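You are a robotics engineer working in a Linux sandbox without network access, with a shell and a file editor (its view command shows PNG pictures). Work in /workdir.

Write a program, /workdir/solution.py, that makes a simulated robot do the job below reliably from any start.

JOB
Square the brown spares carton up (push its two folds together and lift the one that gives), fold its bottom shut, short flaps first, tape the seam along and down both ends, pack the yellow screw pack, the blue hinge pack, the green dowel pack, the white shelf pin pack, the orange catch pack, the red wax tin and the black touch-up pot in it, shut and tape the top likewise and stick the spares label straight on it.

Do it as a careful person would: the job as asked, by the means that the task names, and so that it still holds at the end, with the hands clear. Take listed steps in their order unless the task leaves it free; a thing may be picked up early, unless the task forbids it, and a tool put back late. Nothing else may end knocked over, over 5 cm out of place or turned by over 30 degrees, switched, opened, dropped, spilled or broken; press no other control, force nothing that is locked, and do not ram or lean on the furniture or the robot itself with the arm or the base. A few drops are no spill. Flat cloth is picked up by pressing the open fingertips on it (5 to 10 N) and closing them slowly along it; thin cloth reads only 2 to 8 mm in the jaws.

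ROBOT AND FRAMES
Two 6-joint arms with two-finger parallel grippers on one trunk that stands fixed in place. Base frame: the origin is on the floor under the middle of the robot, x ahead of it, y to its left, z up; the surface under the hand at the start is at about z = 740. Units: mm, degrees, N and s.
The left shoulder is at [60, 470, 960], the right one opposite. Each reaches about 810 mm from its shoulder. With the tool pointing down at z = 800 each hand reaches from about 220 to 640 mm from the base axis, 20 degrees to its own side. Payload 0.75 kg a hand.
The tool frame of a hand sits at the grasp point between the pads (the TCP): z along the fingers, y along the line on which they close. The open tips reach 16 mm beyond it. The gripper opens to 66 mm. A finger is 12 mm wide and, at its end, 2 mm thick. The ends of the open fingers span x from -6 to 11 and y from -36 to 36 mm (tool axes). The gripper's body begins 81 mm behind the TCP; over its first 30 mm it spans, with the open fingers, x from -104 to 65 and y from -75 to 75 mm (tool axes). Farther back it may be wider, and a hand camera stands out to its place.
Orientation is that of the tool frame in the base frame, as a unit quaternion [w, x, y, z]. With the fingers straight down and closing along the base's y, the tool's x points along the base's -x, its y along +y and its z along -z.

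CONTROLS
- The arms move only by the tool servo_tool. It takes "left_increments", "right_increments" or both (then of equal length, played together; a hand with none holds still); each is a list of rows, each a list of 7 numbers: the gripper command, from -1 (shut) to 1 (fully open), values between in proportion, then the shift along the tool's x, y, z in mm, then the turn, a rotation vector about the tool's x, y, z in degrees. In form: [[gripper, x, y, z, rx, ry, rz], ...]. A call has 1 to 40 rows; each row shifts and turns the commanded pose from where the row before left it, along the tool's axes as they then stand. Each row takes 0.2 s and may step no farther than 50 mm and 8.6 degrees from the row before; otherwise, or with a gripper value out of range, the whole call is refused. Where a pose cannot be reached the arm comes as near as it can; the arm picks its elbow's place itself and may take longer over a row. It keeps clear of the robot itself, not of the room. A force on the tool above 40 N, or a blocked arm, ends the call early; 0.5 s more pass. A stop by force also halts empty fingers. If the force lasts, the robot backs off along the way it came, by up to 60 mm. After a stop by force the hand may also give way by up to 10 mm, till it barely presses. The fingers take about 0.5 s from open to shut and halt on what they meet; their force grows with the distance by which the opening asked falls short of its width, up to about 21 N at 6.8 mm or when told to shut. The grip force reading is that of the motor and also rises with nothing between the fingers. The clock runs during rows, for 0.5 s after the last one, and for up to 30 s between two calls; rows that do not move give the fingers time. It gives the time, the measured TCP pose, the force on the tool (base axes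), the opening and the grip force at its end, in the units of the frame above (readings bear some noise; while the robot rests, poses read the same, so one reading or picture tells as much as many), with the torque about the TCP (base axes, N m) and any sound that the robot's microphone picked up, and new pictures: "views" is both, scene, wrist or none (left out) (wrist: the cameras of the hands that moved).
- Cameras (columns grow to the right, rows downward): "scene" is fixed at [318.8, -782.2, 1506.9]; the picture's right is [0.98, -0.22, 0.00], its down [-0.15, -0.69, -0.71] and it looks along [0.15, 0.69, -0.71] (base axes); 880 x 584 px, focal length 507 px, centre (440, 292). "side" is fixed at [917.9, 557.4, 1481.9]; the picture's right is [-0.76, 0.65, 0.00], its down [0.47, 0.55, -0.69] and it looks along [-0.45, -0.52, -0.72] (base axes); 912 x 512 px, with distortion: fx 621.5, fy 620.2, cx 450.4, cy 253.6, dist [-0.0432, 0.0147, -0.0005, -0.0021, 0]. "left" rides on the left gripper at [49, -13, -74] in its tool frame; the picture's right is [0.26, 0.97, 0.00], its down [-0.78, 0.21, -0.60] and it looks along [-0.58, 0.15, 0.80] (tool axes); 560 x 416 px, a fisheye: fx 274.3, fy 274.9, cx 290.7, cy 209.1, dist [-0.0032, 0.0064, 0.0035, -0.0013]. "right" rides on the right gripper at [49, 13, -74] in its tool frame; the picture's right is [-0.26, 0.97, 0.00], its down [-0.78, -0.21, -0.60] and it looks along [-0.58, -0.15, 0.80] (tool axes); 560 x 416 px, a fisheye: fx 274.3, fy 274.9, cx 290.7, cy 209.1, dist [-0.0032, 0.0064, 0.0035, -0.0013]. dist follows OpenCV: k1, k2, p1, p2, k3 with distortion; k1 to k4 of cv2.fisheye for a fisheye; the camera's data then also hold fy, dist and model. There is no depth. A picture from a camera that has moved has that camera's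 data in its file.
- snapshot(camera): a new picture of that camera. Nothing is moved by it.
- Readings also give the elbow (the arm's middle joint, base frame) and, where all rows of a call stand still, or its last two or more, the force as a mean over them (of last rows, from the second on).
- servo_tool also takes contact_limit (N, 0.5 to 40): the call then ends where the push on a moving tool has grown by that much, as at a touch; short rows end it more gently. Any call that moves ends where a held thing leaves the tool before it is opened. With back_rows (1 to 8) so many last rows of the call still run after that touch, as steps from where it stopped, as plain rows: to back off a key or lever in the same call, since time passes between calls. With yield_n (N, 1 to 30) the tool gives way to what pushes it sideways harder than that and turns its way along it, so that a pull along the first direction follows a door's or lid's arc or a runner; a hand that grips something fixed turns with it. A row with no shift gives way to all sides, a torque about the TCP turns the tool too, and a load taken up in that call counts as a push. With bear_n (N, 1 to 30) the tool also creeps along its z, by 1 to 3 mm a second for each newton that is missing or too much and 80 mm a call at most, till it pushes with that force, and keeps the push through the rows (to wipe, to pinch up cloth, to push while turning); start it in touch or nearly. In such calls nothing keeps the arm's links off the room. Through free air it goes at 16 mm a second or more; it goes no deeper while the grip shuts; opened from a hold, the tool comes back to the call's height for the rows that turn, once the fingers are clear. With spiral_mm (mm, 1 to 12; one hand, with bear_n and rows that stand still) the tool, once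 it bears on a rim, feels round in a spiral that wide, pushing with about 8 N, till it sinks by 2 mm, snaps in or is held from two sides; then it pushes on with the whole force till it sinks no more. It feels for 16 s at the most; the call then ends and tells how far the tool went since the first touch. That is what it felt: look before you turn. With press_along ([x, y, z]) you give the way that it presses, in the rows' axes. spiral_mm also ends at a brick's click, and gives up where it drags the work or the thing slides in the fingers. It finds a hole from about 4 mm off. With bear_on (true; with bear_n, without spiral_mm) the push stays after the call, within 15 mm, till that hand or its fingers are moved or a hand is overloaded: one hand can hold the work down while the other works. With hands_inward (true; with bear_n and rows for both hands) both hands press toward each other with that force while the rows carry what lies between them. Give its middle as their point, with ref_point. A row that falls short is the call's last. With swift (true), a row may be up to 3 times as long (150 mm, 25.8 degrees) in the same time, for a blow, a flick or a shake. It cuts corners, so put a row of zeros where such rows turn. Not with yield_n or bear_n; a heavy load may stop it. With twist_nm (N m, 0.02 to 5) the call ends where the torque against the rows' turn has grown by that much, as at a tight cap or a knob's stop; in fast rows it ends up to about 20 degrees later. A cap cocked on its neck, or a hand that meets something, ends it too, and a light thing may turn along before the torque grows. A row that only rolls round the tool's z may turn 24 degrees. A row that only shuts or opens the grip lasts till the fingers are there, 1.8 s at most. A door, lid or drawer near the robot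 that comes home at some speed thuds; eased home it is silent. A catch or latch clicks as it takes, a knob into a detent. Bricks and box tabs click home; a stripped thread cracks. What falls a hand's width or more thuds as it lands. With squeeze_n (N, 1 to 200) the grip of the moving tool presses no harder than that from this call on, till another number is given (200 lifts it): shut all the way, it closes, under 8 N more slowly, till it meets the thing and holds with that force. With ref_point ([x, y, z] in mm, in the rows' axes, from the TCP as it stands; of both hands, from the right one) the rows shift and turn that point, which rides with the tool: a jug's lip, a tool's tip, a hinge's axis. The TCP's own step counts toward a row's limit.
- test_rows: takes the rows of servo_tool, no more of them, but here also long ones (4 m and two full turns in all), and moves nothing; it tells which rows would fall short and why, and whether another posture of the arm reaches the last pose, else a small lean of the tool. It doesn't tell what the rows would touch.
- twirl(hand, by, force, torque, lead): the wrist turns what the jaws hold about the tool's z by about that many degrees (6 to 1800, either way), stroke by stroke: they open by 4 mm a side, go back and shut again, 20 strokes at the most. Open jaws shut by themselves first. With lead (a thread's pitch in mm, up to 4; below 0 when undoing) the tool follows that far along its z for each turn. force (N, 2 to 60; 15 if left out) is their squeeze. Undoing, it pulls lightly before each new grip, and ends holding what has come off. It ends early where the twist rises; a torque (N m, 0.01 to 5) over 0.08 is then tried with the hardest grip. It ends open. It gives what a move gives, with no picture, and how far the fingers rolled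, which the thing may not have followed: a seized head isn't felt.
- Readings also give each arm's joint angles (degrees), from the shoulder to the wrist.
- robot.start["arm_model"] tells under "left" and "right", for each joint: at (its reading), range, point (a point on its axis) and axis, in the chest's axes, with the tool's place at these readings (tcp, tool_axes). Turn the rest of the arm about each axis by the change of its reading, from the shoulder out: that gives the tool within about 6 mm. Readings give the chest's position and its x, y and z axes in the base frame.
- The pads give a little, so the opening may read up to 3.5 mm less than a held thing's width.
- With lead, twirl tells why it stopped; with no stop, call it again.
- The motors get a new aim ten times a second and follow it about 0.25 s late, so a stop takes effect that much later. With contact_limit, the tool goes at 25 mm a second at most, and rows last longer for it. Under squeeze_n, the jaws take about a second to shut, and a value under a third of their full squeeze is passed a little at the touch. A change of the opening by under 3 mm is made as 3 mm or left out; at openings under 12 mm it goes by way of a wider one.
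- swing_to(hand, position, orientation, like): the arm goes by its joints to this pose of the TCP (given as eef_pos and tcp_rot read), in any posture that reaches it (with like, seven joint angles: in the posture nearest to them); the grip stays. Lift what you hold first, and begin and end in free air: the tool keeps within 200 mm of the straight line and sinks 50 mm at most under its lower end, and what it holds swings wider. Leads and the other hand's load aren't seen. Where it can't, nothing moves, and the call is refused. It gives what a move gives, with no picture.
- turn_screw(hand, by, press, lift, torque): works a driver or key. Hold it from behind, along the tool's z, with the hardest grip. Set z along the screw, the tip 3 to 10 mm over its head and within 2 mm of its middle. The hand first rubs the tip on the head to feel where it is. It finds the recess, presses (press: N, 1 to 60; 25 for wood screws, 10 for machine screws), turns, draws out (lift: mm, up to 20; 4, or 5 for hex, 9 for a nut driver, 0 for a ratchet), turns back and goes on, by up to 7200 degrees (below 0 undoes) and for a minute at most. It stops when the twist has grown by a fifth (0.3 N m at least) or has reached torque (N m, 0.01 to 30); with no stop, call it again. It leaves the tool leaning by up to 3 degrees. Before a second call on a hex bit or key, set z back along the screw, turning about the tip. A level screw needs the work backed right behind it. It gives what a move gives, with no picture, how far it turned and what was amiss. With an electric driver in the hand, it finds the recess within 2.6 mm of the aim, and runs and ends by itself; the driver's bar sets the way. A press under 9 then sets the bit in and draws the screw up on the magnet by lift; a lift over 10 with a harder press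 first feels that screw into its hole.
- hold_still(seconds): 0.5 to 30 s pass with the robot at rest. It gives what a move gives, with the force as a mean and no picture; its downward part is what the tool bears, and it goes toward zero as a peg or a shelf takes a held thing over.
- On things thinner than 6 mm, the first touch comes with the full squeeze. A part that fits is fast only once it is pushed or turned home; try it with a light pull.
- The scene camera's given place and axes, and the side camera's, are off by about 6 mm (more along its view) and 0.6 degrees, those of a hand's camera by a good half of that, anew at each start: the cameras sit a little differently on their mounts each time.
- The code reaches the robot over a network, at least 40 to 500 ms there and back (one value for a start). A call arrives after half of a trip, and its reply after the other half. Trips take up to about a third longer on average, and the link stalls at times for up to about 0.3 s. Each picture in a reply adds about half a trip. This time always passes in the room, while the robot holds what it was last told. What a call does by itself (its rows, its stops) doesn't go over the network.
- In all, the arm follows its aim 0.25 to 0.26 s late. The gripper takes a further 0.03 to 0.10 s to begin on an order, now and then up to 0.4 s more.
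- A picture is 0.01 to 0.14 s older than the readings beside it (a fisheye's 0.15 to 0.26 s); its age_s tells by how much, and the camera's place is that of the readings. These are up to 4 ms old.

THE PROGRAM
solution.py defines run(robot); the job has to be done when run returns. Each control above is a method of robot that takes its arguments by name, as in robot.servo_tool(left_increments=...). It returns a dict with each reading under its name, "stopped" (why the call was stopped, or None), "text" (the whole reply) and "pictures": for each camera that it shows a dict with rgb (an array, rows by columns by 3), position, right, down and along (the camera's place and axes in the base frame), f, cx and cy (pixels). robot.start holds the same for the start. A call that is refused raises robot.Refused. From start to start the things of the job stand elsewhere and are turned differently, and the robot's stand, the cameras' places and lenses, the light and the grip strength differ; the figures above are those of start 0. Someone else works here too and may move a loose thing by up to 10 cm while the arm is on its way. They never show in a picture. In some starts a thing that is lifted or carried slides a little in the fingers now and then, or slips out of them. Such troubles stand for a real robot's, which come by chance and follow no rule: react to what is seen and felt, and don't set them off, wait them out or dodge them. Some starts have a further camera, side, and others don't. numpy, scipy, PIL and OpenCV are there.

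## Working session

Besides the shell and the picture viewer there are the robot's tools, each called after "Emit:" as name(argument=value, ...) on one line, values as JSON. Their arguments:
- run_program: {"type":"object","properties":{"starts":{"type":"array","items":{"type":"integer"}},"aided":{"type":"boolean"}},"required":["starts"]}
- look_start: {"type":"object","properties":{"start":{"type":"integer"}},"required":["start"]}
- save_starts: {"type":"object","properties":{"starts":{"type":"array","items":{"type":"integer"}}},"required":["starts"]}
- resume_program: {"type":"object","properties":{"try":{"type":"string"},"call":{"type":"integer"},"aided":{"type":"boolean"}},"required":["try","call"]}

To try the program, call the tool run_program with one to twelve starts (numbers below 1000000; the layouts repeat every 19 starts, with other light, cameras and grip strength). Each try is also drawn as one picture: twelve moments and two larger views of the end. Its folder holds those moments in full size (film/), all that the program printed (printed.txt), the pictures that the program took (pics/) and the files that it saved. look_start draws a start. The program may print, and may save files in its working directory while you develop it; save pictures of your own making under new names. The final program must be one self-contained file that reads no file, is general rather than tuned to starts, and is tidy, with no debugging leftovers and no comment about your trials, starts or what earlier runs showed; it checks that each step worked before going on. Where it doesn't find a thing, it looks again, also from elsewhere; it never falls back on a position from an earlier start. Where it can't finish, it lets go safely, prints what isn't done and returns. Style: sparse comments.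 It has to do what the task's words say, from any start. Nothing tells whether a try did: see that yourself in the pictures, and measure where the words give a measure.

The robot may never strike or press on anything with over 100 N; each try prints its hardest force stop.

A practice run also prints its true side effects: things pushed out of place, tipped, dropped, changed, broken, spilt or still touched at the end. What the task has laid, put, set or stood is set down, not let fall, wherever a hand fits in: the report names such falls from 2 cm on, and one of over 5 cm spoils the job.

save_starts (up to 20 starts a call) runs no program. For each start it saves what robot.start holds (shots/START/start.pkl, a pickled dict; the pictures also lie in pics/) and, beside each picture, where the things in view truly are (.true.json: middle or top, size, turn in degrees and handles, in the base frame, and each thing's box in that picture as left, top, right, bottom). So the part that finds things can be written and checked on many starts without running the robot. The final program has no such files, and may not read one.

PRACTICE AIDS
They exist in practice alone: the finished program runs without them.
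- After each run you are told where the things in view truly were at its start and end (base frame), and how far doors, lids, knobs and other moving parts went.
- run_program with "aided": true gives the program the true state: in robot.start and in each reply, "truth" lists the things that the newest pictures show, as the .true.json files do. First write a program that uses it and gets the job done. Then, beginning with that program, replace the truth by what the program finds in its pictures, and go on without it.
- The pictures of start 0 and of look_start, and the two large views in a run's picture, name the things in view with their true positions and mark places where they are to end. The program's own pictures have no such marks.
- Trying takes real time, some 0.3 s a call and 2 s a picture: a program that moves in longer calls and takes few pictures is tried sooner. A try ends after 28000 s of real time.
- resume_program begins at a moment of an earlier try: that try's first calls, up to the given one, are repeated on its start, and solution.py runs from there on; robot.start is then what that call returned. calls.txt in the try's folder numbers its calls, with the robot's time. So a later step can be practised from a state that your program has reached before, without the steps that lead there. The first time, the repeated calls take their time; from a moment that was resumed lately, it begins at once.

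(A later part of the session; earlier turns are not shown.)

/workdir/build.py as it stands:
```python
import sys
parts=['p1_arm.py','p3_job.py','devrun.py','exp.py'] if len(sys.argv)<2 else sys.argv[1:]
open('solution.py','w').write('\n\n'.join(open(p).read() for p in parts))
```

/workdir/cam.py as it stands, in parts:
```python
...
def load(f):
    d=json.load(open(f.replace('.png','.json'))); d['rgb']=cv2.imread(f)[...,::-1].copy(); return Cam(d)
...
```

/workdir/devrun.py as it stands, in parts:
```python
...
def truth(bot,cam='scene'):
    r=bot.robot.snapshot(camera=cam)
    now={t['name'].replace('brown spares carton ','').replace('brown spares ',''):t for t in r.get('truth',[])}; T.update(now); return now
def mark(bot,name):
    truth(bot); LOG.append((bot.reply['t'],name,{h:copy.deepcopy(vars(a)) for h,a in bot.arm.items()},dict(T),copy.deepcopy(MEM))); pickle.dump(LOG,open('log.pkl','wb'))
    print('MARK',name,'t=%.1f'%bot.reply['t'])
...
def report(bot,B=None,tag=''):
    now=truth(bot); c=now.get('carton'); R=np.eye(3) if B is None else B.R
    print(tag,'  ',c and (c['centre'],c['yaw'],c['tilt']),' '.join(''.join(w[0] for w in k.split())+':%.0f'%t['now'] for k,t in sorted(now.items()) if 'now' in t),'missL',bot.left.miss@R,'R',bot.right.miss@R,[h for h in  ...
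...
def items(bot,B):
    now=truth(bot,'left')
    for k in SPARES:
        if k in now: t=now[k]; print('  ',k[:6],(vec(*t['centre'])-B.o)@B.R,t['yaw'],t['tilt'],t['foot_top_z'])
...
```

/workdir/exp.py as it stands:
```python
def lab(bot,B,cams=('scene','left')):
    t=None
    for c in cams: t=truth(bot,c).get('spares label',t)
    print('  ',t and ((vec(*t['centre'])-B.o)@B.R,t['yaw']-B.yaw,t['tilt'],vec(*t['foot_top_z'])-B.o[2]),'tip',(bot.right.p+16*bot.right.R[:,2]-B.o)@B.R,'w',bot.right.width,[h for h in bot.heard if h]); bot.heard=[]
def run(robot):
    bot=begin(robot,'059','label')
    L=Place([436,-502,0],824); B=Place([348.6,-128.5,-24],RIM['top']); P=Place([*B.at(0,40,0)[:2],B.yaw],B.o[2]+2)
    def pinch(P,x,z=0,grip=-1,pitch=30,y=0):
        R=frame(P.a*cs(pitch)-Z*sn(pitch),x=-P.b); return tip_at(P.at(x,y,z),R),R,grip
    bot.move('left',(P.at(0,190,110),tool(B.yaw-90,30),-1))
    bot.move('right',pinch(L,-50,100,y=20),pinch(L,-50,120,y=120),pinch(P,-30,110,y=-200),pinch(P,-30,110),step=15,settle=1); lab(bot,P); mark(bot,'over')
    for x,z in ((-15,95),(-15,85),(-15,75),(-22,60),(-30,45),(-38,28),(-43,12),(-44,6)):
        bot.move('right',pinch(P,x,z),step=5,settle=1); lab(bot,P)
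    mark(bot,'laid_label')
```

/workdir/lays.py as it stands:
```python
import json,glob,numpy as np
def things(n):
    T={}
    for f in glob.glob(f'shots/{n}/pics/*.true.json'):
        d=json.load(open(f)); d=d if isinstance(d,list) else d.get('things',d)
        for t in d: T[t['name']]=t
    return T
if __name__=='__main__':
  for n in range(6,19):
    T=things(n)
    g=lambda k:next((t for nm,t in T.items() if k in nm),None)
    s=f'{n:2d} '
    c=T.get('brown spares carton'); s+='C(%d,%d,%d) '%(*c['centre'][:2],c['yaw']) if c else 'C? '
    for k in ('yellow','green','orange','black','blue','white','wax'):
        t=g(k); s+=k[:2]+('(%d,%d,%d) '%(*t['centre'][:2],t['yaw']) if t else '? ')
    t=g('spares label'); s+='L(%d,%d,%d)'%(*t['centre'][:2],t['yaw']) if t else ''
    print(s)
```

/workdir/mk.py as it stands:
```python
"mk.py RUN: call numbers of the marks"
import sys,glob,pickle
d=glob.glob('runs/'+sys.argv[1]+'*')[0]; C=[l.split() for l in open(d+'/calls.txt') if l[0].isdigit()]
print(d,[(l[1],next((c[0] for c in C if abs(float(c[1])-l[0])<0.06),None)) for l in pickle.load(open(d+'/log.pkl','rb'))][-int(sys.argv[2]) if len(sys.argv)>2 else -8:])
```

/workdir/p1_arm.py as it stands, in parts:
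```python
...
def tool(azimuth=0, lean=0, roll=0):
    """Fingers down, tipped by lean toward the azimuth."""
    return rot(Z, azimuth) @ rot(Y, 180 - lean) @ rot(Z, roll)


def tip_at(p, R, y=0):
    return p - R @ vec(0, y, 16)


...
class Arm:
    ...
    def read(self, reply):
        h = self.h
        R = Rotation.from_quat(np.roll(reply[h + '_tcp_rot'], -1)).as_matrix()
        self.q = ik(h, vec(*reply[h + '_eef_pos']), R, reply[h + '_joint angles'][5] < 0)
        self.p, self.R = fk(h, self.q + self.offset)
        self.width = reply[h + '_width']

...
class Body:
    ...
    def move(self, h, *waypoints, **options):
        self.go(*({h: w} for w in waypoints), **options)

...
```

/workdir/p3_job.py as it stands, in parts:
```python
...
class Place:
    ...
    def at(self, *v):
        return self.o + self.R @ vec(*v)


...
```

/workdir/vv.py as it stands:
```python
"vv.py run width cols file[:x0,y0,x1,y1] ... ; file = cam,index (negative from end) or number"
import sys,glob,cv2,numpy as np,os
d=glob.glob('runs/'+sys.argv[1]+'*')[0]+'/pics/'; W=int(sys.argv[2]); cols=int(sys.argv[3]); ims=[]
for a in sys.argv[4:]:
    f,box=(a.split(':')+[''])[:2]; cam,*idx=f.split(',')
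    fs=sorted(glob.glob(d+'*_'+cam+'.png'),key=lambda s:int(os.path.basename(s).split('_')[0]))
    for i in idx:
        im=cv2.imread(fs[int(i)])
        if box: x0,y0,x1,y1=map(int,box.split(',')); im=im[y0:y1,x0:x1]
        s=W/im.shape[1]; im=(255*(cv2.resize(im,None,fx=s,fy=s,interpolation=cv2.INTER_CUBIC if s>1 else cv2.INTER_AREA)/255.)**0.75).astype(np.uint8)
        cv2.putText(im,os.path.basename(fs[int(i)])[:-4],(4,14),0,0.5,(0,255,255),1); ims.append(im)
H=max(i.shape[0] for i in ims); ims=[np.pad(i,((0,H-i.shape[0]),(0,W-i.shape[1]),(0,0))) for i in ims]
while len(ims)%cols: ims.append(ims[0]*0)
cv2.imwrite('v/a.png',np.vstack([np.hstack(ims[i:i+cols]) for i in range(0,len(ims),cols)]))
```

Emit:
resume_program(try="runs/059_start0", call=512, aided=true)

```text
start 0: the program ran to its end; ended at 1244 s after 40 calls; force stops 0; side effects: sp label is still touched; picture: runs/060_start0/film.png
truly, at the start (base frame, mm): brown spares carton middle [405.0, 20.0, 742.0], turned -95.0 degrees; yellow screw pack middle [386.0, 237.0, 766.0], turned -67.0 degrees; brown spares carton inside top [361.0, 23.0, 828.0], turned -95.0 degrees; blue hinge pack middle [354.0, 331.0, 762.0], turned -74.0 degrees; green dowel pack middle [462.0, 262.0, 769.0], turned -76.0 degrees; white shelf pin pack middle [430.0, 357.0, 764.0], turned -65.0 degrees; orange catch pack middle [538.0, 287.0, 763.0], turned -69.0 degrees; red wax tin middle [511.0, 384.0, 761.0], turned -71.0 degrees; black touch-up pot middle [612.0, 317.0, 769.0], turned -71.0 degrees; spares label middle [436.0, -502.0, 824.0], turned -90.0 degrees; brown spares carton back bottom flap middle [297.0, -141.0, 752.0], turned to 0.0 degrees (shut 90.0, open 0.0); brown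 spares carton back wall middle [390.0, -150.0, 752.0], turned to 178.0 degrees (shut 90.0, open 0.0); brown spares carton front bottom flap middle [312.0, 28.0, 742.0], turned to 0.0 degrees (shut 90.0, open 0.0); brown spares carton right bottom flap middle [297.0, -177.0, 745.0], turned to -0.0 degrees (shut 90.0, open 0.0); brown spares carton left bottom flap middle [319.0, 62.0, 749.0], turned to 0.0 degrees (shut 90.0, open 0.0); brown spares carton right wall middle [387.0, -185.0, 745.0], turned to 2.0 degrees (shut 90.0, open 0.0)
truly, at the end (base frame, mm): brown spares carton middle [384.0, -49.0, 792.0], turned -24.0 degrees; spares label middle [369.0, -90.0, 849.0], turned -114.0 degrees; brown spares carton left top flap middle [277.0, -97.0, 839.0], turned to 90.0 degrees (shut 90.0, open 0.0); brown spares carton front top flap middle [367.0, -88.0, 843.0], turned to 90.2 degrees (shut 90.0, open 0.0); brown spares carton left wall middle [238.0, -79.0, 792.0], turned to 89.9 degrees (shut 90.0, open 0.0); brown spares carton back top flap middle [332.0, -168.0, 843.0], turned to 90.1 degrees (shut 90.0, open 0.0); brown spares carton front bottom flap middle [367.0, -88.0, 742.0], turned to 90.0 degrees (shut 90.0, open 0.0); brown spares carton right top flap middle [421.0, -160.0, 839.0], turned to 90.0 degrees (shut 90.0, open 0.0); brown spares carton back wall middle [314.0, -208.0, 792.0], turned to 90.1 degrees (shut 90.0, open 0.0); brown spares carton right wall middle [461.0, -178.0, 792.0], turned to 89.9 degrees (shut 90.0, open 0.0); spares board middle [484.0, 322.0, 744.0], turned -72.0 degrees; red carton tape gun middle [449.0, -360.0, 778.0], turned 2.0 degrees; tape gun board middle [440.0, -432.0, 744.0], turned -90.0 degrees
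truly, parts that move: brown spares carton back bottom flap turns from 90 (shut) to 0 (open) degrees: 0 at the start, 0 to 0 on the way, 0 at the end; brown spares carton back wall turns from 90 (shut) to 0 (open) degrees: 178 at the start, 90.1 to 178 on the way, 90.1 at the end; brown spares carton front bottom flap turns from 90 (shut) to 0 (open) degrees: 0 at the start, 0 to 90 on the way, 90 at the end; brown spares carton right bottom flap turns from 90 (shut) to 0 (open) degrees: -0 at the start, -0 to -0 on the way, -0 at the end; brown spares carton left bottom flap turns from 90 (shut) to 0 (open) degrees: 0 at the start, 0 to 0 on the way, 0 at the end; brown spares carton right wall turns from 90 (shut) to 0 (open) degrees: 2 at the start, 2 to 89.9 on the way, 89.9 at the end; brown spares carton back top flap turns from 90 (shut) to 0 (open) degrees: 90.2 at the start, 90.1 to 90.2 on the way, 90.1 at the end; brown spares carton right top flap turns from 90 (shut) to 0 (open) degrees: 90 at the start, 90 to 90 on the way, 90 at the end
   (array([ 4.8,  4.3, 79. ]), -90.0, 44, array([ 42., 116.])) tip [-29.5   2.1 112.3] w 0.2 []
MARK over t=1207.5
   (array([19.4,  0.9, 60. ]), -90.0, 44, array([23., 97.])) tip [-14.5  -0.2  93.7] w 0.2 []
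   (array([20.7,  0.4, 50. ]), -89.0, 44, array([13., 87.])) tip [-13.7  -0.7  83.3] w 0.2 []
   (array([20.2, -0.9, 39. ]), -90.0, 44, array([ 2., 76.])) tip [-13.3  -1.9  72.3] w 0.2 []
   (array([16.3,  0.6, 31. ]), -90.0, 35, array([ 0., 62.])) tip [-22.3  -1.   59. ] w 0.2 []
   (array([12.2, -0.1, 22. ]), -90.0, 23, array([ 0., 45.])) tip [-30.1  -1.6  41.2] w 0.2 []
   (array([ 5.2,  3.4, 16. ]), -90.0, 16, array([-1., 32.])) tip [-38.9   1.2  28.6] w 0.2 []
   (array([4.3, 3. , 9. ]), -90.0, 1, array([-1., 18.])) tip [-40.8   1.5  15. ] w 0.2 []
   (array([3. , 3.5, 4. ]), -90.0, 1, array([-1.,  8.])) tip [-44.2   1.4   6.2] w 2.7 []
MARK laid_label t=1241.8
```

```bash
cd /workdir; python vv.py 060 380 5 left,-9,-8,-7,-6,-5,-4,-3,-2,-1:100,0,480,280 scene,-1:300,180,560,370
```

```text
(no output)
```

View /workdir/v/a.png

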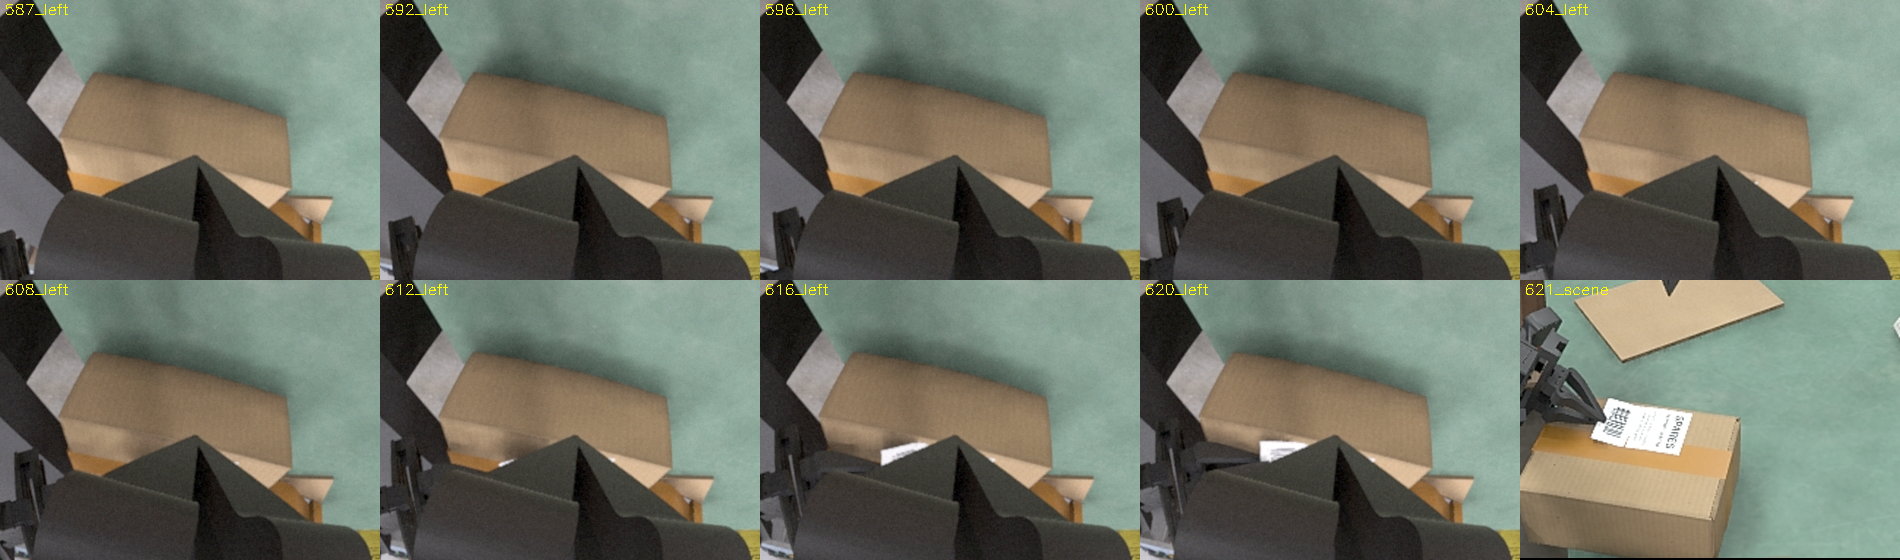

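```bash
cd /workdir; python mk.py 060 2; python - <<'E'
s=open('exp.py').read()
a=s.index("    bot.move('left',(P.at(0,190")
s=s[:a].replace("'059','label'","'060','laid_label'").replace("cams=('scene','left')","cams=('scene',)")+'''    def dab(x,y,z,force=0,grip=-1):
        R=tool(B.yaw-90,20); return tip_at(P.at(x,y,z),R),R,grip,-Z*force
    bot.move('left',dab(20,30,70),dab(20,0,15),settle=1)
    bot.move('left',dab(20,0,1),dab(20,0,1,6),step=4); lab(bot,P)
    bot.move('right',pinch(P,-44,11,-0.55),hold=4); lab(bot,P)
    bot.move('right',pinch(P,-54,11,-0.55),step=3); lab(bot,P)
    bot.move('right',pinch(P,-66,11,-0.55),step=3); lab(bot,P)
    bot.move('right',pinch(P,-80,14,-0.55),step=3); lab(bot,P)
    bot.move('right',pinch(P,-80,70,-0.55),step=10); lab(bot,P)
    bot.move('left',dab(20,0,1),dab(20,0,25),step=6); lab(bot,P); mark(bot,'freed')
    bot.move('right',pinch(P,-30,100,y=-200),step=15)
    for y in (0,-26,26):
        bot.move('left',dab(10,y,15),dab(10,y,1),dab(10,y,1,4),dab(-50,y,1,4),dab(-50,y,1),dab(-50,y,15),step=6); lab(bot,P)
        bot.move('left',dab(0,y,15),dab(0,y,1),dab(0,y,1,4),dab(50,y,1,4),dab(50,y,1),dab(50,y,15),step=6); lab(bot,P)
    bot.move('left',dab(0,60,110,0,1)); truth(bot,'left'); report(bot,B)
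'''
open('exp.py','w').write(s)
E
python build.py
```

```text
runs/060_start0 [('over', '516'), ('laid_label', '549')]
```

Emit:
resume_program(try="runs/060_start0", call=549, aided=true)

```text
start 0: the program ran to its end; ended at 1318 s after 34 calls; force stops 0; side effects: none; picture: runs/061_start0/film.png
truly, at the start (base frame, mm): brown spares carton middle [405.0, 20.0, 742.0], turned -95.0 degrees; yellow screw pack middle [386.0, 237.0, 766.0], turned -67.0 degrees; brown spares carton inside top [361.0, 23.0, 828.0], turned -95.0 degrees; blue hinge pack middle [354.0, 331.0, 762.0], turned -74.0 degrees; green dowel pack middle [462.0, 262.0, 769.0], turned -76.0 degrees; white shelf pin pack middle [430.0, 357.0, 764.0], turned -65.0 degrees; orange catch pack middle [538.0, 287.0, 763.0], turned -69.0 degrees; red wax tin middle [511.0, 384.0, 761.0], turned -71.0 degrees; black touch-up pot middle [612.0, 317.0, 769.0], turned -71.0 degrees; spares label middle [436.0, -502.0, 824.0], turned -90.0 degrees; brown spares carton back bottom flap middle [297.0, -141.0, 752.0], turned to 0.0 degrees (shut 90.0, open 0.0); brown spares carton back wall middle [390.0, -150.0, 752.0], turned to 178.0 degrees (shut 90.0, open 0.0); brown spares carton front bottom flap middle [312.0, 28.0, 742.0], turned to 0.0 degrees (shut 90.0, open 0.0); brown spares carton right bottom flap middle [297.0, -177.0, 745.0], turned to -0.0 degrees (shut 90.0, open 0.0); brown spares carton left bottom flap middle [319.0, 62.0, 749.0], turned to 0.0 degrees (shut 90.0, open 0.0); brown spares carton right wall middle [387.0, -185.0, 745.0], turned to 2.0 degrees (shut 90.0, open 0.0)
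truly, at the end (base frame, mm): brown spares carton middle [374.0, -41.0, 792.0], turned -5.0 degrees; spares label middle [372.0, -85.0, 845.0], turned -95.0 degrees; brown spares carton front top flap middle [370.0, -84.0, 843.0], turned to 90.3 degrees (shut 90.0, open 0.0); brown spares carton right top flap middle [444.0, -135.0, 839.0], turned to 90.0 degrees (shut 90.0, open 0.0); brown spares carton left top flap middle [288.0, -121.0, 839.0], turned to 90.0 degrees (shut 90.0, open 0.0); brown spares carton back top flap middle [362.0, -171.0, 843.0], turned to 90.0 degrees (shut 90.0, open 0.0); brown spares carton back wall middle [359.0, -214.0, 792.0], turned to 90.1 degrees (shut 90.0, open 0.0); brown spares carton left wall middle [245.0, -117.0, 792.0], turned to 89.9 degrees (shut 90.0, open 0.0); brown spares carton right wall middle [487.0, -139.0, 792.0], turned to 89.9 degrees (shut 90.0, open 0.0); brown spares carton front bottom flap middle [370.0, -84.0, 742.0], turned to 90.0 degrees (shut 90.0, open 0.0); red carton tape gun middle [449.0, -360.0, 778.0], turned 2.0 degrees; tape gun board middle [440.0, -432.0, 744.0], turned -90.0 degrees; label feeder middle [462.0, -502.0, 786.0], turned -89.0 degrees; spares board middle [484.0, 322.0, 744.0], turned -72.0 degrees
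truly, parts that move: brown spares carton back bottom flap turns from 90 (shut) to 0 (open) degrees: 0 at the start, 0 to 0 on the way, 0 at the end; brown spares carton back wall turns from 90 (shut) to 0 (open) degrees: 178 at the start, 90.1 to 178 on the way, 90.1 at the end; brown spares carton front bottom flap turns from 90 (shut) to 0 (open) degrees: 0 at the start, 0 to 90 on the way, 90 at the end; brown spares carton right bottom flap turns from 90 (shut) to 0 (open) degrees: -0 at the start, -0 to -0 on the way, -0 at the end; brown spares carton left bottom flap turns from 90 (shut) to 0 (open) degrees: 0 at the start, 0 to 0 on the way, 0 at the end; brown spares carton right wall turns from 90 (shut) to 0 (open) degrees: 2 at the start, 2 to 89.9 on the way, 89.9 at the end; brown spares carton back top flap turns from 90 (shut) to 0 (open) degrees: 90.2 at the start, 90 to 90.2 on the way, 90 at the end; brown spares carton right top flap turns from 90 (shut) to 0 (open) degrees: 90 at the start, 90 to 90 on the way, 90 at the end
   (array([3. , 3.5, 3. ]), -90.0, 0, array([-1.,  7.])) tip [-44.3   1.6   5.1] w 2.9 []
   (array([2.1, 3.1, 3. ]), -90.0, 0, array([-1.,  6.])) tip [-42.7   1.4   8.5] w 13.6 []
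   (array([2.1, 3.1, 1. ]), -90.0, 0, array([-1.,  4.])) tip [-48.3  -0.5   8.5] w 13.8 []
   (array([2.1, 3.1, 1. ]), -90.0, 0, array([-1.,  3.])) tip [-58.2  -1.2   8.7] w 13.8 []
   (array([2.1, 3.1, 1. ]), -90.0, 0, array([-1.,  3.])) tip [-80.1  -1.7   9.2] w 14.6 []
   (array([2.1, 3.1, 1. ]), -90.0, 0, array([-1.,  3.])) tip [-84.3   0.7  62.2] w 14.9 []
   (array([2.1, 3.1, 0. ]), -90.0, 0, array([-1.,  1.])) tip [-84.3   1.1  63.1] w 14.9 []
MARK freed t=1266.2
   (array([-35.6,  11.5,   0. ]), -82.0, 0, array([-1.,  1.])) tip [ -30.9 -200.3  100.6] w 0.0 []
   (array([ 4.6, -0.2,  0. ]), -88.0, 0, array([-1.,  1.])) tip [ -30.9 -200.8  100.5] w 0.0 []
   (array([-35.7,   9.2,   0. ]), -80.0, 0, array([-1.,  1.])) tip [ -31.1 -201.   100.6] w 0.0 []
   (array([ 3.6, -2.8,  0. ]), -82.0, 0, array([-1.,  1.])) tip [ -31.2 -201.1  100.7] w 0.0 []
   (array([-38. ,  19.2,   0. ]), -64.0, 0, array([-1.,  1.])) tip [ -31.5 -201.   100.8] w 0.0 []
   (array([4.1, 8.3, 0. ]), -71.0, 0, array([-1.,  1.])) tip [ -31.6 -201.   101. ] w 0.0 []
    ([374.0, -41.0, 792.0], -5.0, 90) btf:90 bw:90 fbf:90 ftf:90 ltf:90 lw:90 rtf:90 rw:90 missL [ -6.9  -1.5 -12.9] R [-1.5 -1.1  1.1] []
```

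```bash
cd /workdir; python vv.py 061 380 5 scene,0,1,2,3,4,5,6,7,-1:300,180,520,345 left,-1:50,0,560,380
```

```text
(no output)
```

View /workdir/v/a.png

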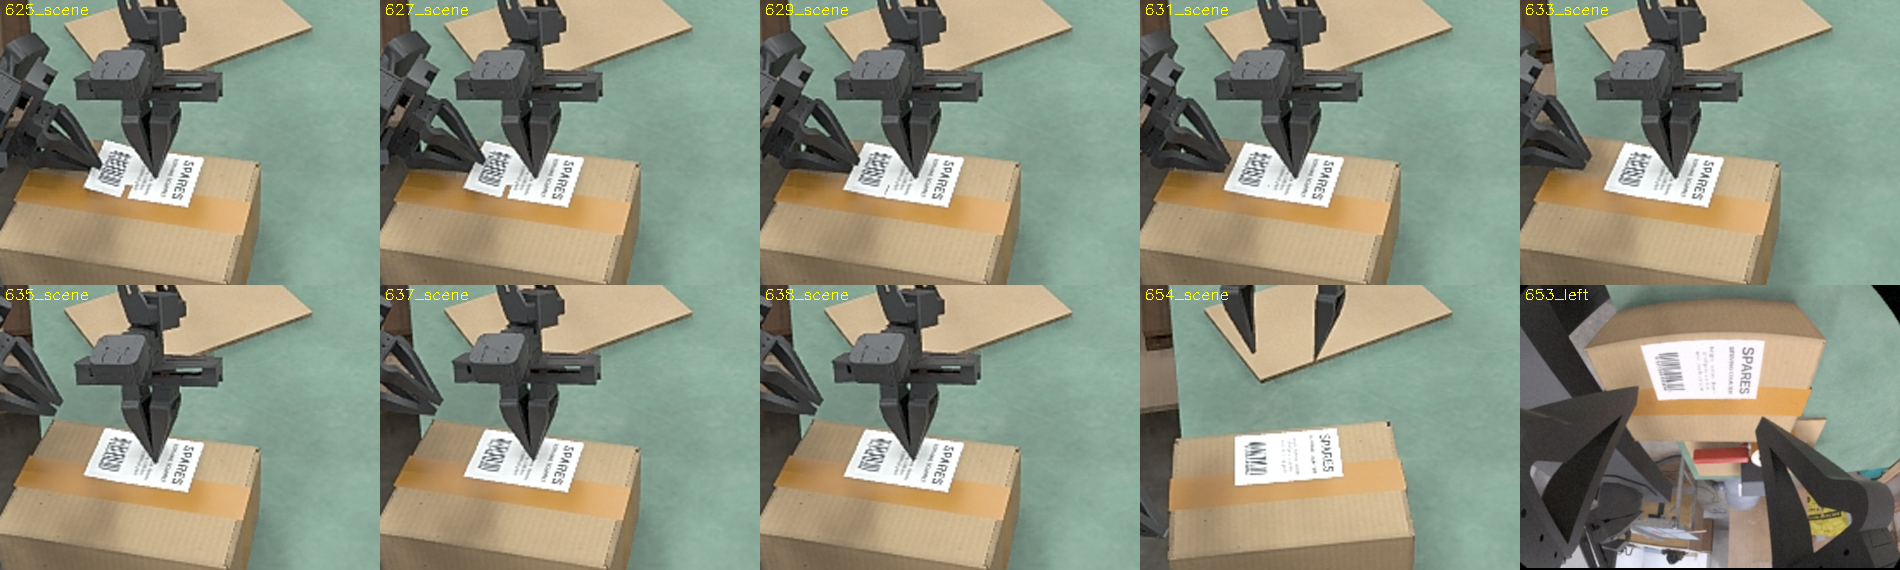

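```bash
cd /workdir
cp exp.py old/exp_label.py; python - <<'E'
import cv2,numpy as np
ims=[]
for n in range(19):
    im=cv2.imread(f'shots/{n}/pics/000_scene.png'); im=cv2.resize(im,(400,266),interpolation=cv2.INTER_AREA); cv2.putText(im,str(n),(4,16),0,0.6,(0,255,255),2); ims.append(im)
ims.append(ims[0]*0)
cv2.imwrite('v/a.png',np.vstack([np.hstack(ims[i:i+5]) for i in range(0,20,5)]))
E
ls shots/3/pics; python - <<'E'
import pickle
for n in range(19):
    s=pickle.load(open(f'/workdir/shots/{n}/start.pkl','rb')); print(n,list(s['pictures']),s['pictures']['scene']['position'],s['pictures']['scene']['rgb'].shape,s['left_eef_pos'],s['right_eef_pos'])
E
```

```text
000_left.json
000_left.png
000_left.true.json
000_right.json
000_right.png
000_right.true.json
000_scene.json
000_scene.png
000_scene.true.json
000_side.json
000_side.png
000_side.true.json
0 ['scene', 'right', 'left', 'side'] [ 318.8 -782.2 1506.9] (584, 880, 3) [387.3, 319.9, 1022.0] [344.2, -71.6, 994.0]
1 ['scene', 'right', 'left', 'side'] [1090.9 -149.  1641.4] (584, 880, 3) [397.6, 375.9, 1005.0] [349.7, -29.6, 955.7]
2 ['scene', 'right', 'left', 'side'] [ 194.3  730.2 1357.1] (584, 880, 3) [367.1, 300.9, 1031.6] [282.9, -55.6, 1048.8]
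3 ['scene', 'right', 'left', 'side'] [ 391.1 -748.  1654.4] (584, 880, 3) [367.7, 281.2, 1030.9] [344.6, -70.2, 980.8]
4 ['scene', 'right', 'left', 'side'] [1001.1  318.4 1494.6] (584, 880, 3) [372.0, 338.8, 1068.9] [344.5, -72.5, 1007.7]
5 ['scene', 'right', 'left', 'side'] [ -11.  1367.1 1758.5] (584, 880, 3) [373.6, 323.3, 1019.8] [350.8, 7.8, 954.8]
6 ['scene', 'right', 'left', 'side'] [ 457.6 -806.1 1497.3] (584, 880, 3) [320.7, 269.5, 1066.3] [349.9, -26.9, 955.3]
7 ['scene', 'right', 'left', 'side'] [ 312.1 -666.3 1601.9] (584, 880, 3) [334.8, 307.9, 1030.2] [278.0, -76.9, 957.8]
8 ['scene', 'right', 'left', 'side'] [   4.6  810.3 1729. ] (584, 880, 3) [336.1, 249.8, 1076.9] [342.9, -76.8, 981.4]
9 ['scene', 'right', 'left', 'side'] [ 363.7 -846.9 1576.2] (584, 880, 3) [345.4, 235.6, 1070.1] [349.1, -39.8, 1010.6]
10 ['scene', 'right', 'left', 'side'] [ 411.3  746.4 1409.8] (584, 880, 3) [356.5, 366.4, 1084.9] [348.0, -46.2, 1015.6]
11 ['scene', 'right', 'left', 'side'] [ 475.1  698.6 1581.5] (584, 880, 3) [335.9, 249.5, 1042.7] [346.8, -60.3, 1005.9]
12 ['scene', 'right', 'left', 'side'] [ -76.8  355.  1568.1] (584, 880, 3) [351.6, 279.9, 1021.4] [350.1, -13.3, 955.4]
13 ['scene', 'right', 'left', 'side'] [  51.2  581.9 1592.8] (584, 880, 3) [366.8, 330.9, 1045.1] [350.2, -12.0, 955.0]
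14 ['scene', 'right', 'left', 'side'] [ -563.1 -1025.8  1931.6] (584, 880, 3) [415.2, 432.7, 989.6] [349.2, -42.6, 1017.4]
15 ['scene', 'right', 'left', 'side'] [ 139.7 -721.5 1492.3] (584, 880, 3) [456.4, 322.6, 984.6] [282.6, -59.9, 1068.9]
16 ['scene', 'right', 'left', 'side'] [ 937.1 -411.5 1600.6] (584, 880, 3) [390.4, 278.8, 1026.4] [344.6, -70.7, 988.7]
17 ['scene', 'right', 'left', 'side'] [  75.2  338.7 1665.4] (584, 880, 3) [405.9, 411.2, 980.1] [350.3, -15.8, 955.2]
18 ['scene', 'right', 'left', 'side'] [ 187.6 -718.5 1530.7] (584, 880, 3) [351.9, 225.8, 1071.5] [286.2, -29.0, 1039.5]
```

View /workdir/v/a.png

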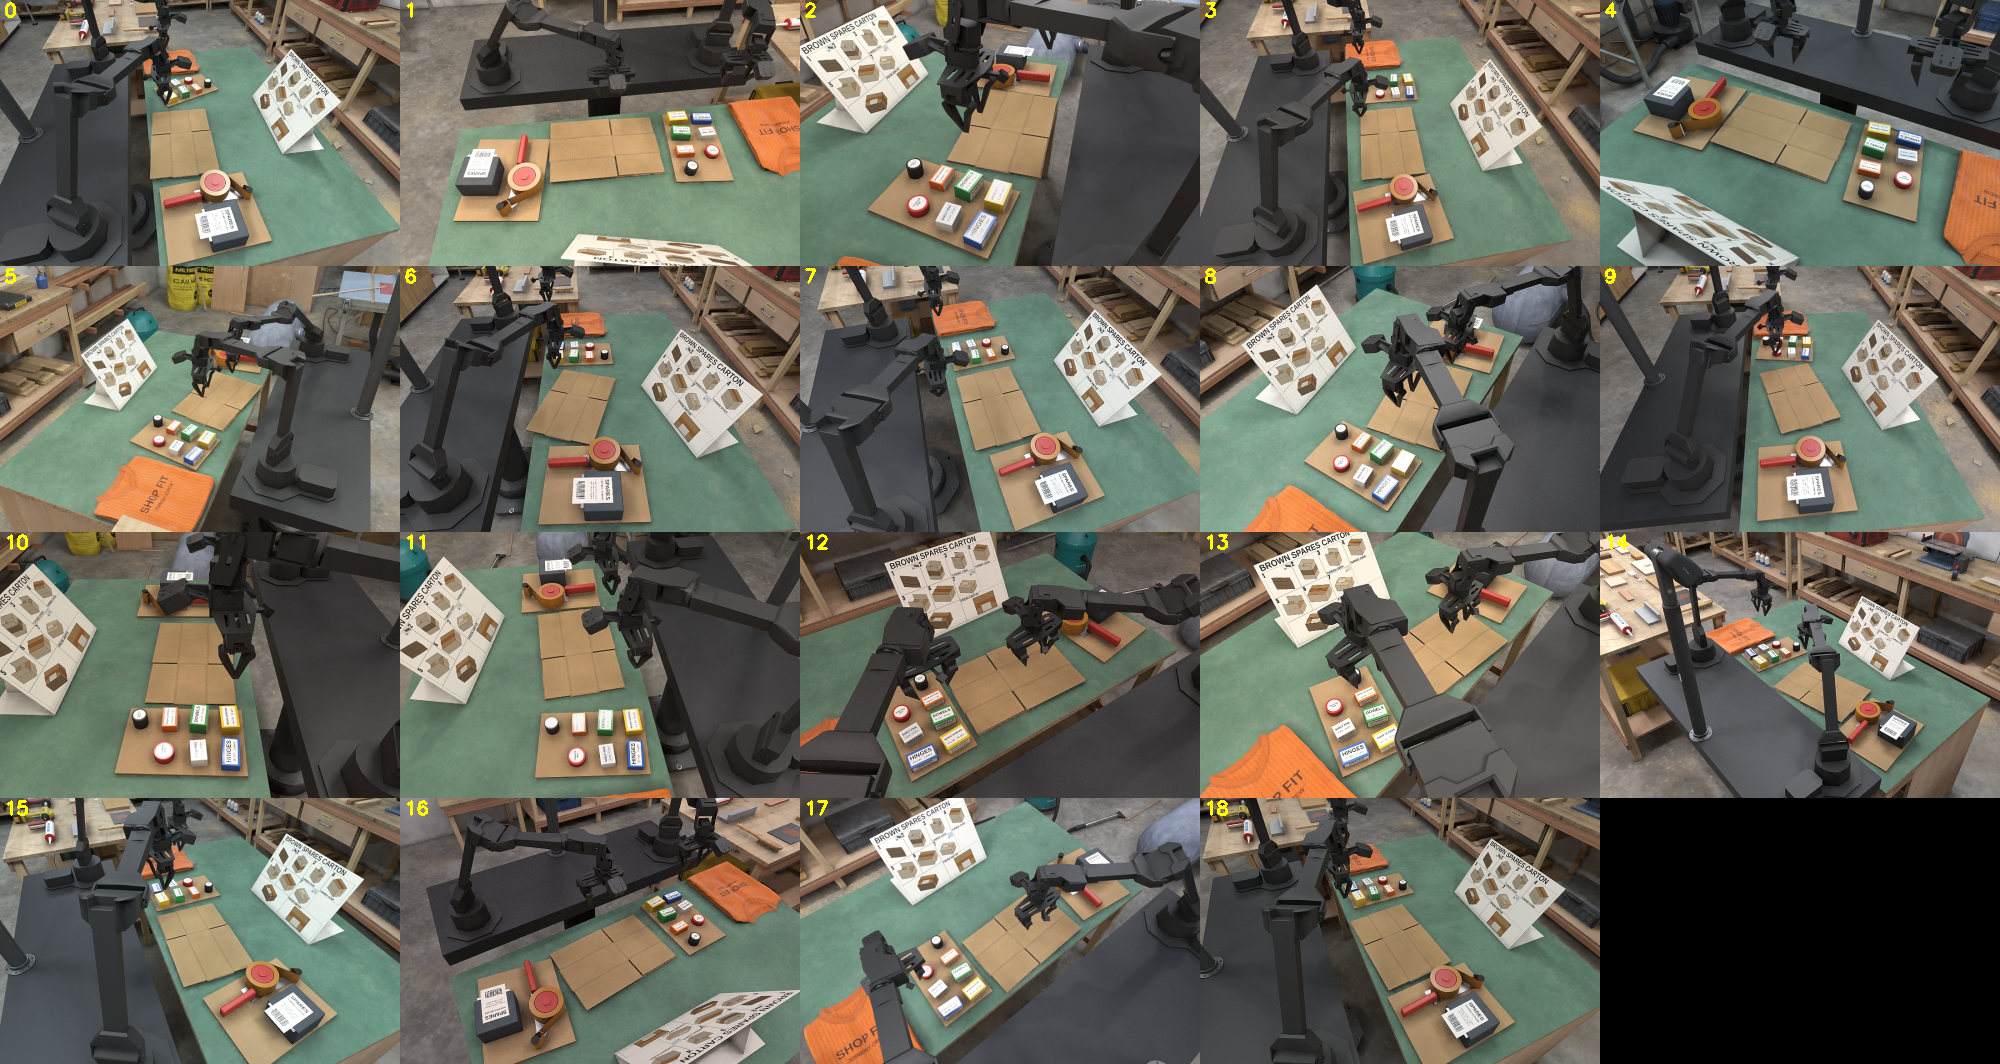

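```bash
cd /workdir; ls old; cp old/dev.py . 2>/dev/null; PYTHONPATH=. python old/an2.py 2>&1 | head -30; rm -f dev.py; python - <<'E'
import pickle,numpy as np
np.set_printoptions(precision=1,suppress=True,linewidth=200)
s,out=pickle.load(open('runs/013_start0/cal.pkl','rb'))
print(len(out),{k:(v if k!='rgb' else v.shape) for k,v in out[0][2].items()})
print({k:(v if k!='rgb' else v.shape) for k,v in s['pictures']['side'].items()})
print([k for k in out[0][1]])
import lays
for n in range(19):
    T=lays.things(n); print(n,[ (t['foot_top_z']) for k,t in T.items() if k in('brown spares carton','spares label','yellow screw pack')],end=' ')
print(lays.things(0)['brown spares carton'],lays.things(0)['red wax tin'])
E
```

```text
an1.py
an2.py
an3.py
an4.py
an5.py
an6.py
an7.py
c2.py
chk.py
core.py
dev.py
exp_label.py
Traceback (most recent call last):
  File "/workdir/old/an2.py", line 2, in <module>
    from cam import *
  File "/workdir/cam.py", line 1, in <module>
    import numpy as np,cv2,json
ModuleNotFoundError: No module named 'cv2'
64 {'position': array([ 406.1, -454.9,  960.5]), 'right': array([-0.9,  0.4,  0. ]), 'down': array([0.3, 0.7, 0.6]), 'along': array([ 0.2,  0.6, -0.8]), 'f': 274.3, 'cx': 290.7, 'cy': 209.1, 'fy': 274.9, 'dist': array([-0.,  0.,  0., -0.]), 'model': 'fisheye', 'age_s': 0.222, 'rgb': (416, 560, 3)}
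{'position': array([ 917.9,  557.4, 1481.9]), 'right': array([-0.8,  0.6,  0. ]), 'down': array([ 0.5,  0.6, -0.7]), 'along': array([-0.4, -0.5, -0.7]), 'f': 621.5, 'cx': 450.4, 'cy': 253.6, 'fy': 620.2, 'dist': array([-0.,  0., -0., -0.,  0.]), 'model': 'radial', 'age_s': 0.062, 'rgb': (512, 912, 3)}
['stopped', 'text', 't', 'left_eef_pos', 'left_tcp_rot', 'left_contact_force', 'left_mean force', 'left_ft_torque', 'left_width', 'left_grip_force', 'left_joint angles', 'left_elbow', 'right_eef_pos', 'right_tcp_rot', 'right_contact_force', 'right_mean force', 'right_ft_torque', 'right_width', 'right_grip_force', 'right_joint angles', 'right_elbow', "right joints allow a turn about the tool's z of", 'chest position', 'chest axes', 'truth']
0 [[740.0, 743.0], [749.0, 784.0], [823.0, 825.0]] 1 [[740.0, 743.0], [749.0, 784.0], [823.0, 825.0]] 2 [[740.0, 743.0], [749.0, 784.0], [823.0, 825.0]] 3 [[740.0, 743.0], [749.0, 784.0], [823.0, 825.0]] 4 [[740.0, 743.0], [749.0, 784.0], [823.0, 825.0]] 5 [[740.0, 743.0], [749.0, 784.0], [823.0, 825.0]] 6 [[749.0, 784.0], [823.0, 825.0]] 7 [[740.0, 743.0], [749.0, 784.0], [823.0, 825.0]] 8 [[740.0, 743.0], [749.0, 784.0], [823.0, 825.0]] 9 [[740.0, 743.0], [749.0, 784.0], [823.0, 825.0]] 10 [[740.0, 743.0], [749.0, 784.0], [823.0, 825.0]] 11 [[740.0, 743.0], [749.0, 784.0], [823.0, 825.0]] 12 [[740.0, 743.0], [749.0, 784.0], [823.0, 825.0]] 13 [[740.0, 743.0], [749.0, 784.0], [823.0, 825.0]] 14 [[740.0, 743.0], [749.0, 784.0], [823.0, 825.0]] 15 [[740.0, 743.0], [749.0, 784.0], [823.0, 825.0]] 16 [[740.0, 743.0], [749.0, 784.0], [823.0, 825.0]] 17 [[740.0, 743.0], [749.0, 784.0], [823.0, 825.0]] 18 [[740.0, 743.0], [749.0, 784.0], [823.0, 825.0]] {'name': 'brown spares carton', 'centre': [405.0, 20.0, 742.0], 'size': [240.0, 101.0, 4.0],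 'yaw': -95.0, 'tilt': 0, 'foot_top_z': [740.0, 743.0], 'box': [138, 41, 158, 116]} {'name': 'red wax tin', 'centre': [511.0, 384.0, 761.0], 'size': [52.0, 52.0, 24.0], 'yaw': -71.0, 'tilt': 0, 'foot_top_z': [749.0, 773.0], 'box': [292, 153, 330, 192]}
```

```bash
cd /workdir; python - <<'E'
import pickle,numpy as np,cv2
s,out=pickle.load(open('runs/013_start4/cal.pkl','rb'))
ims=[cv2.resize(o[2]['rgb'][...,::-1],(336,250),interpolation=cv2.INTER_AREA) for o in out[:24]]
while len(ims)%6: ims.append(ims[0]*0)
cv2.imwrite('v/a.png',np.vstack([np.hstack(ims[i:i+6]) for i in range(0,len(ims),6)]))
E
```

```text
(no output)
```

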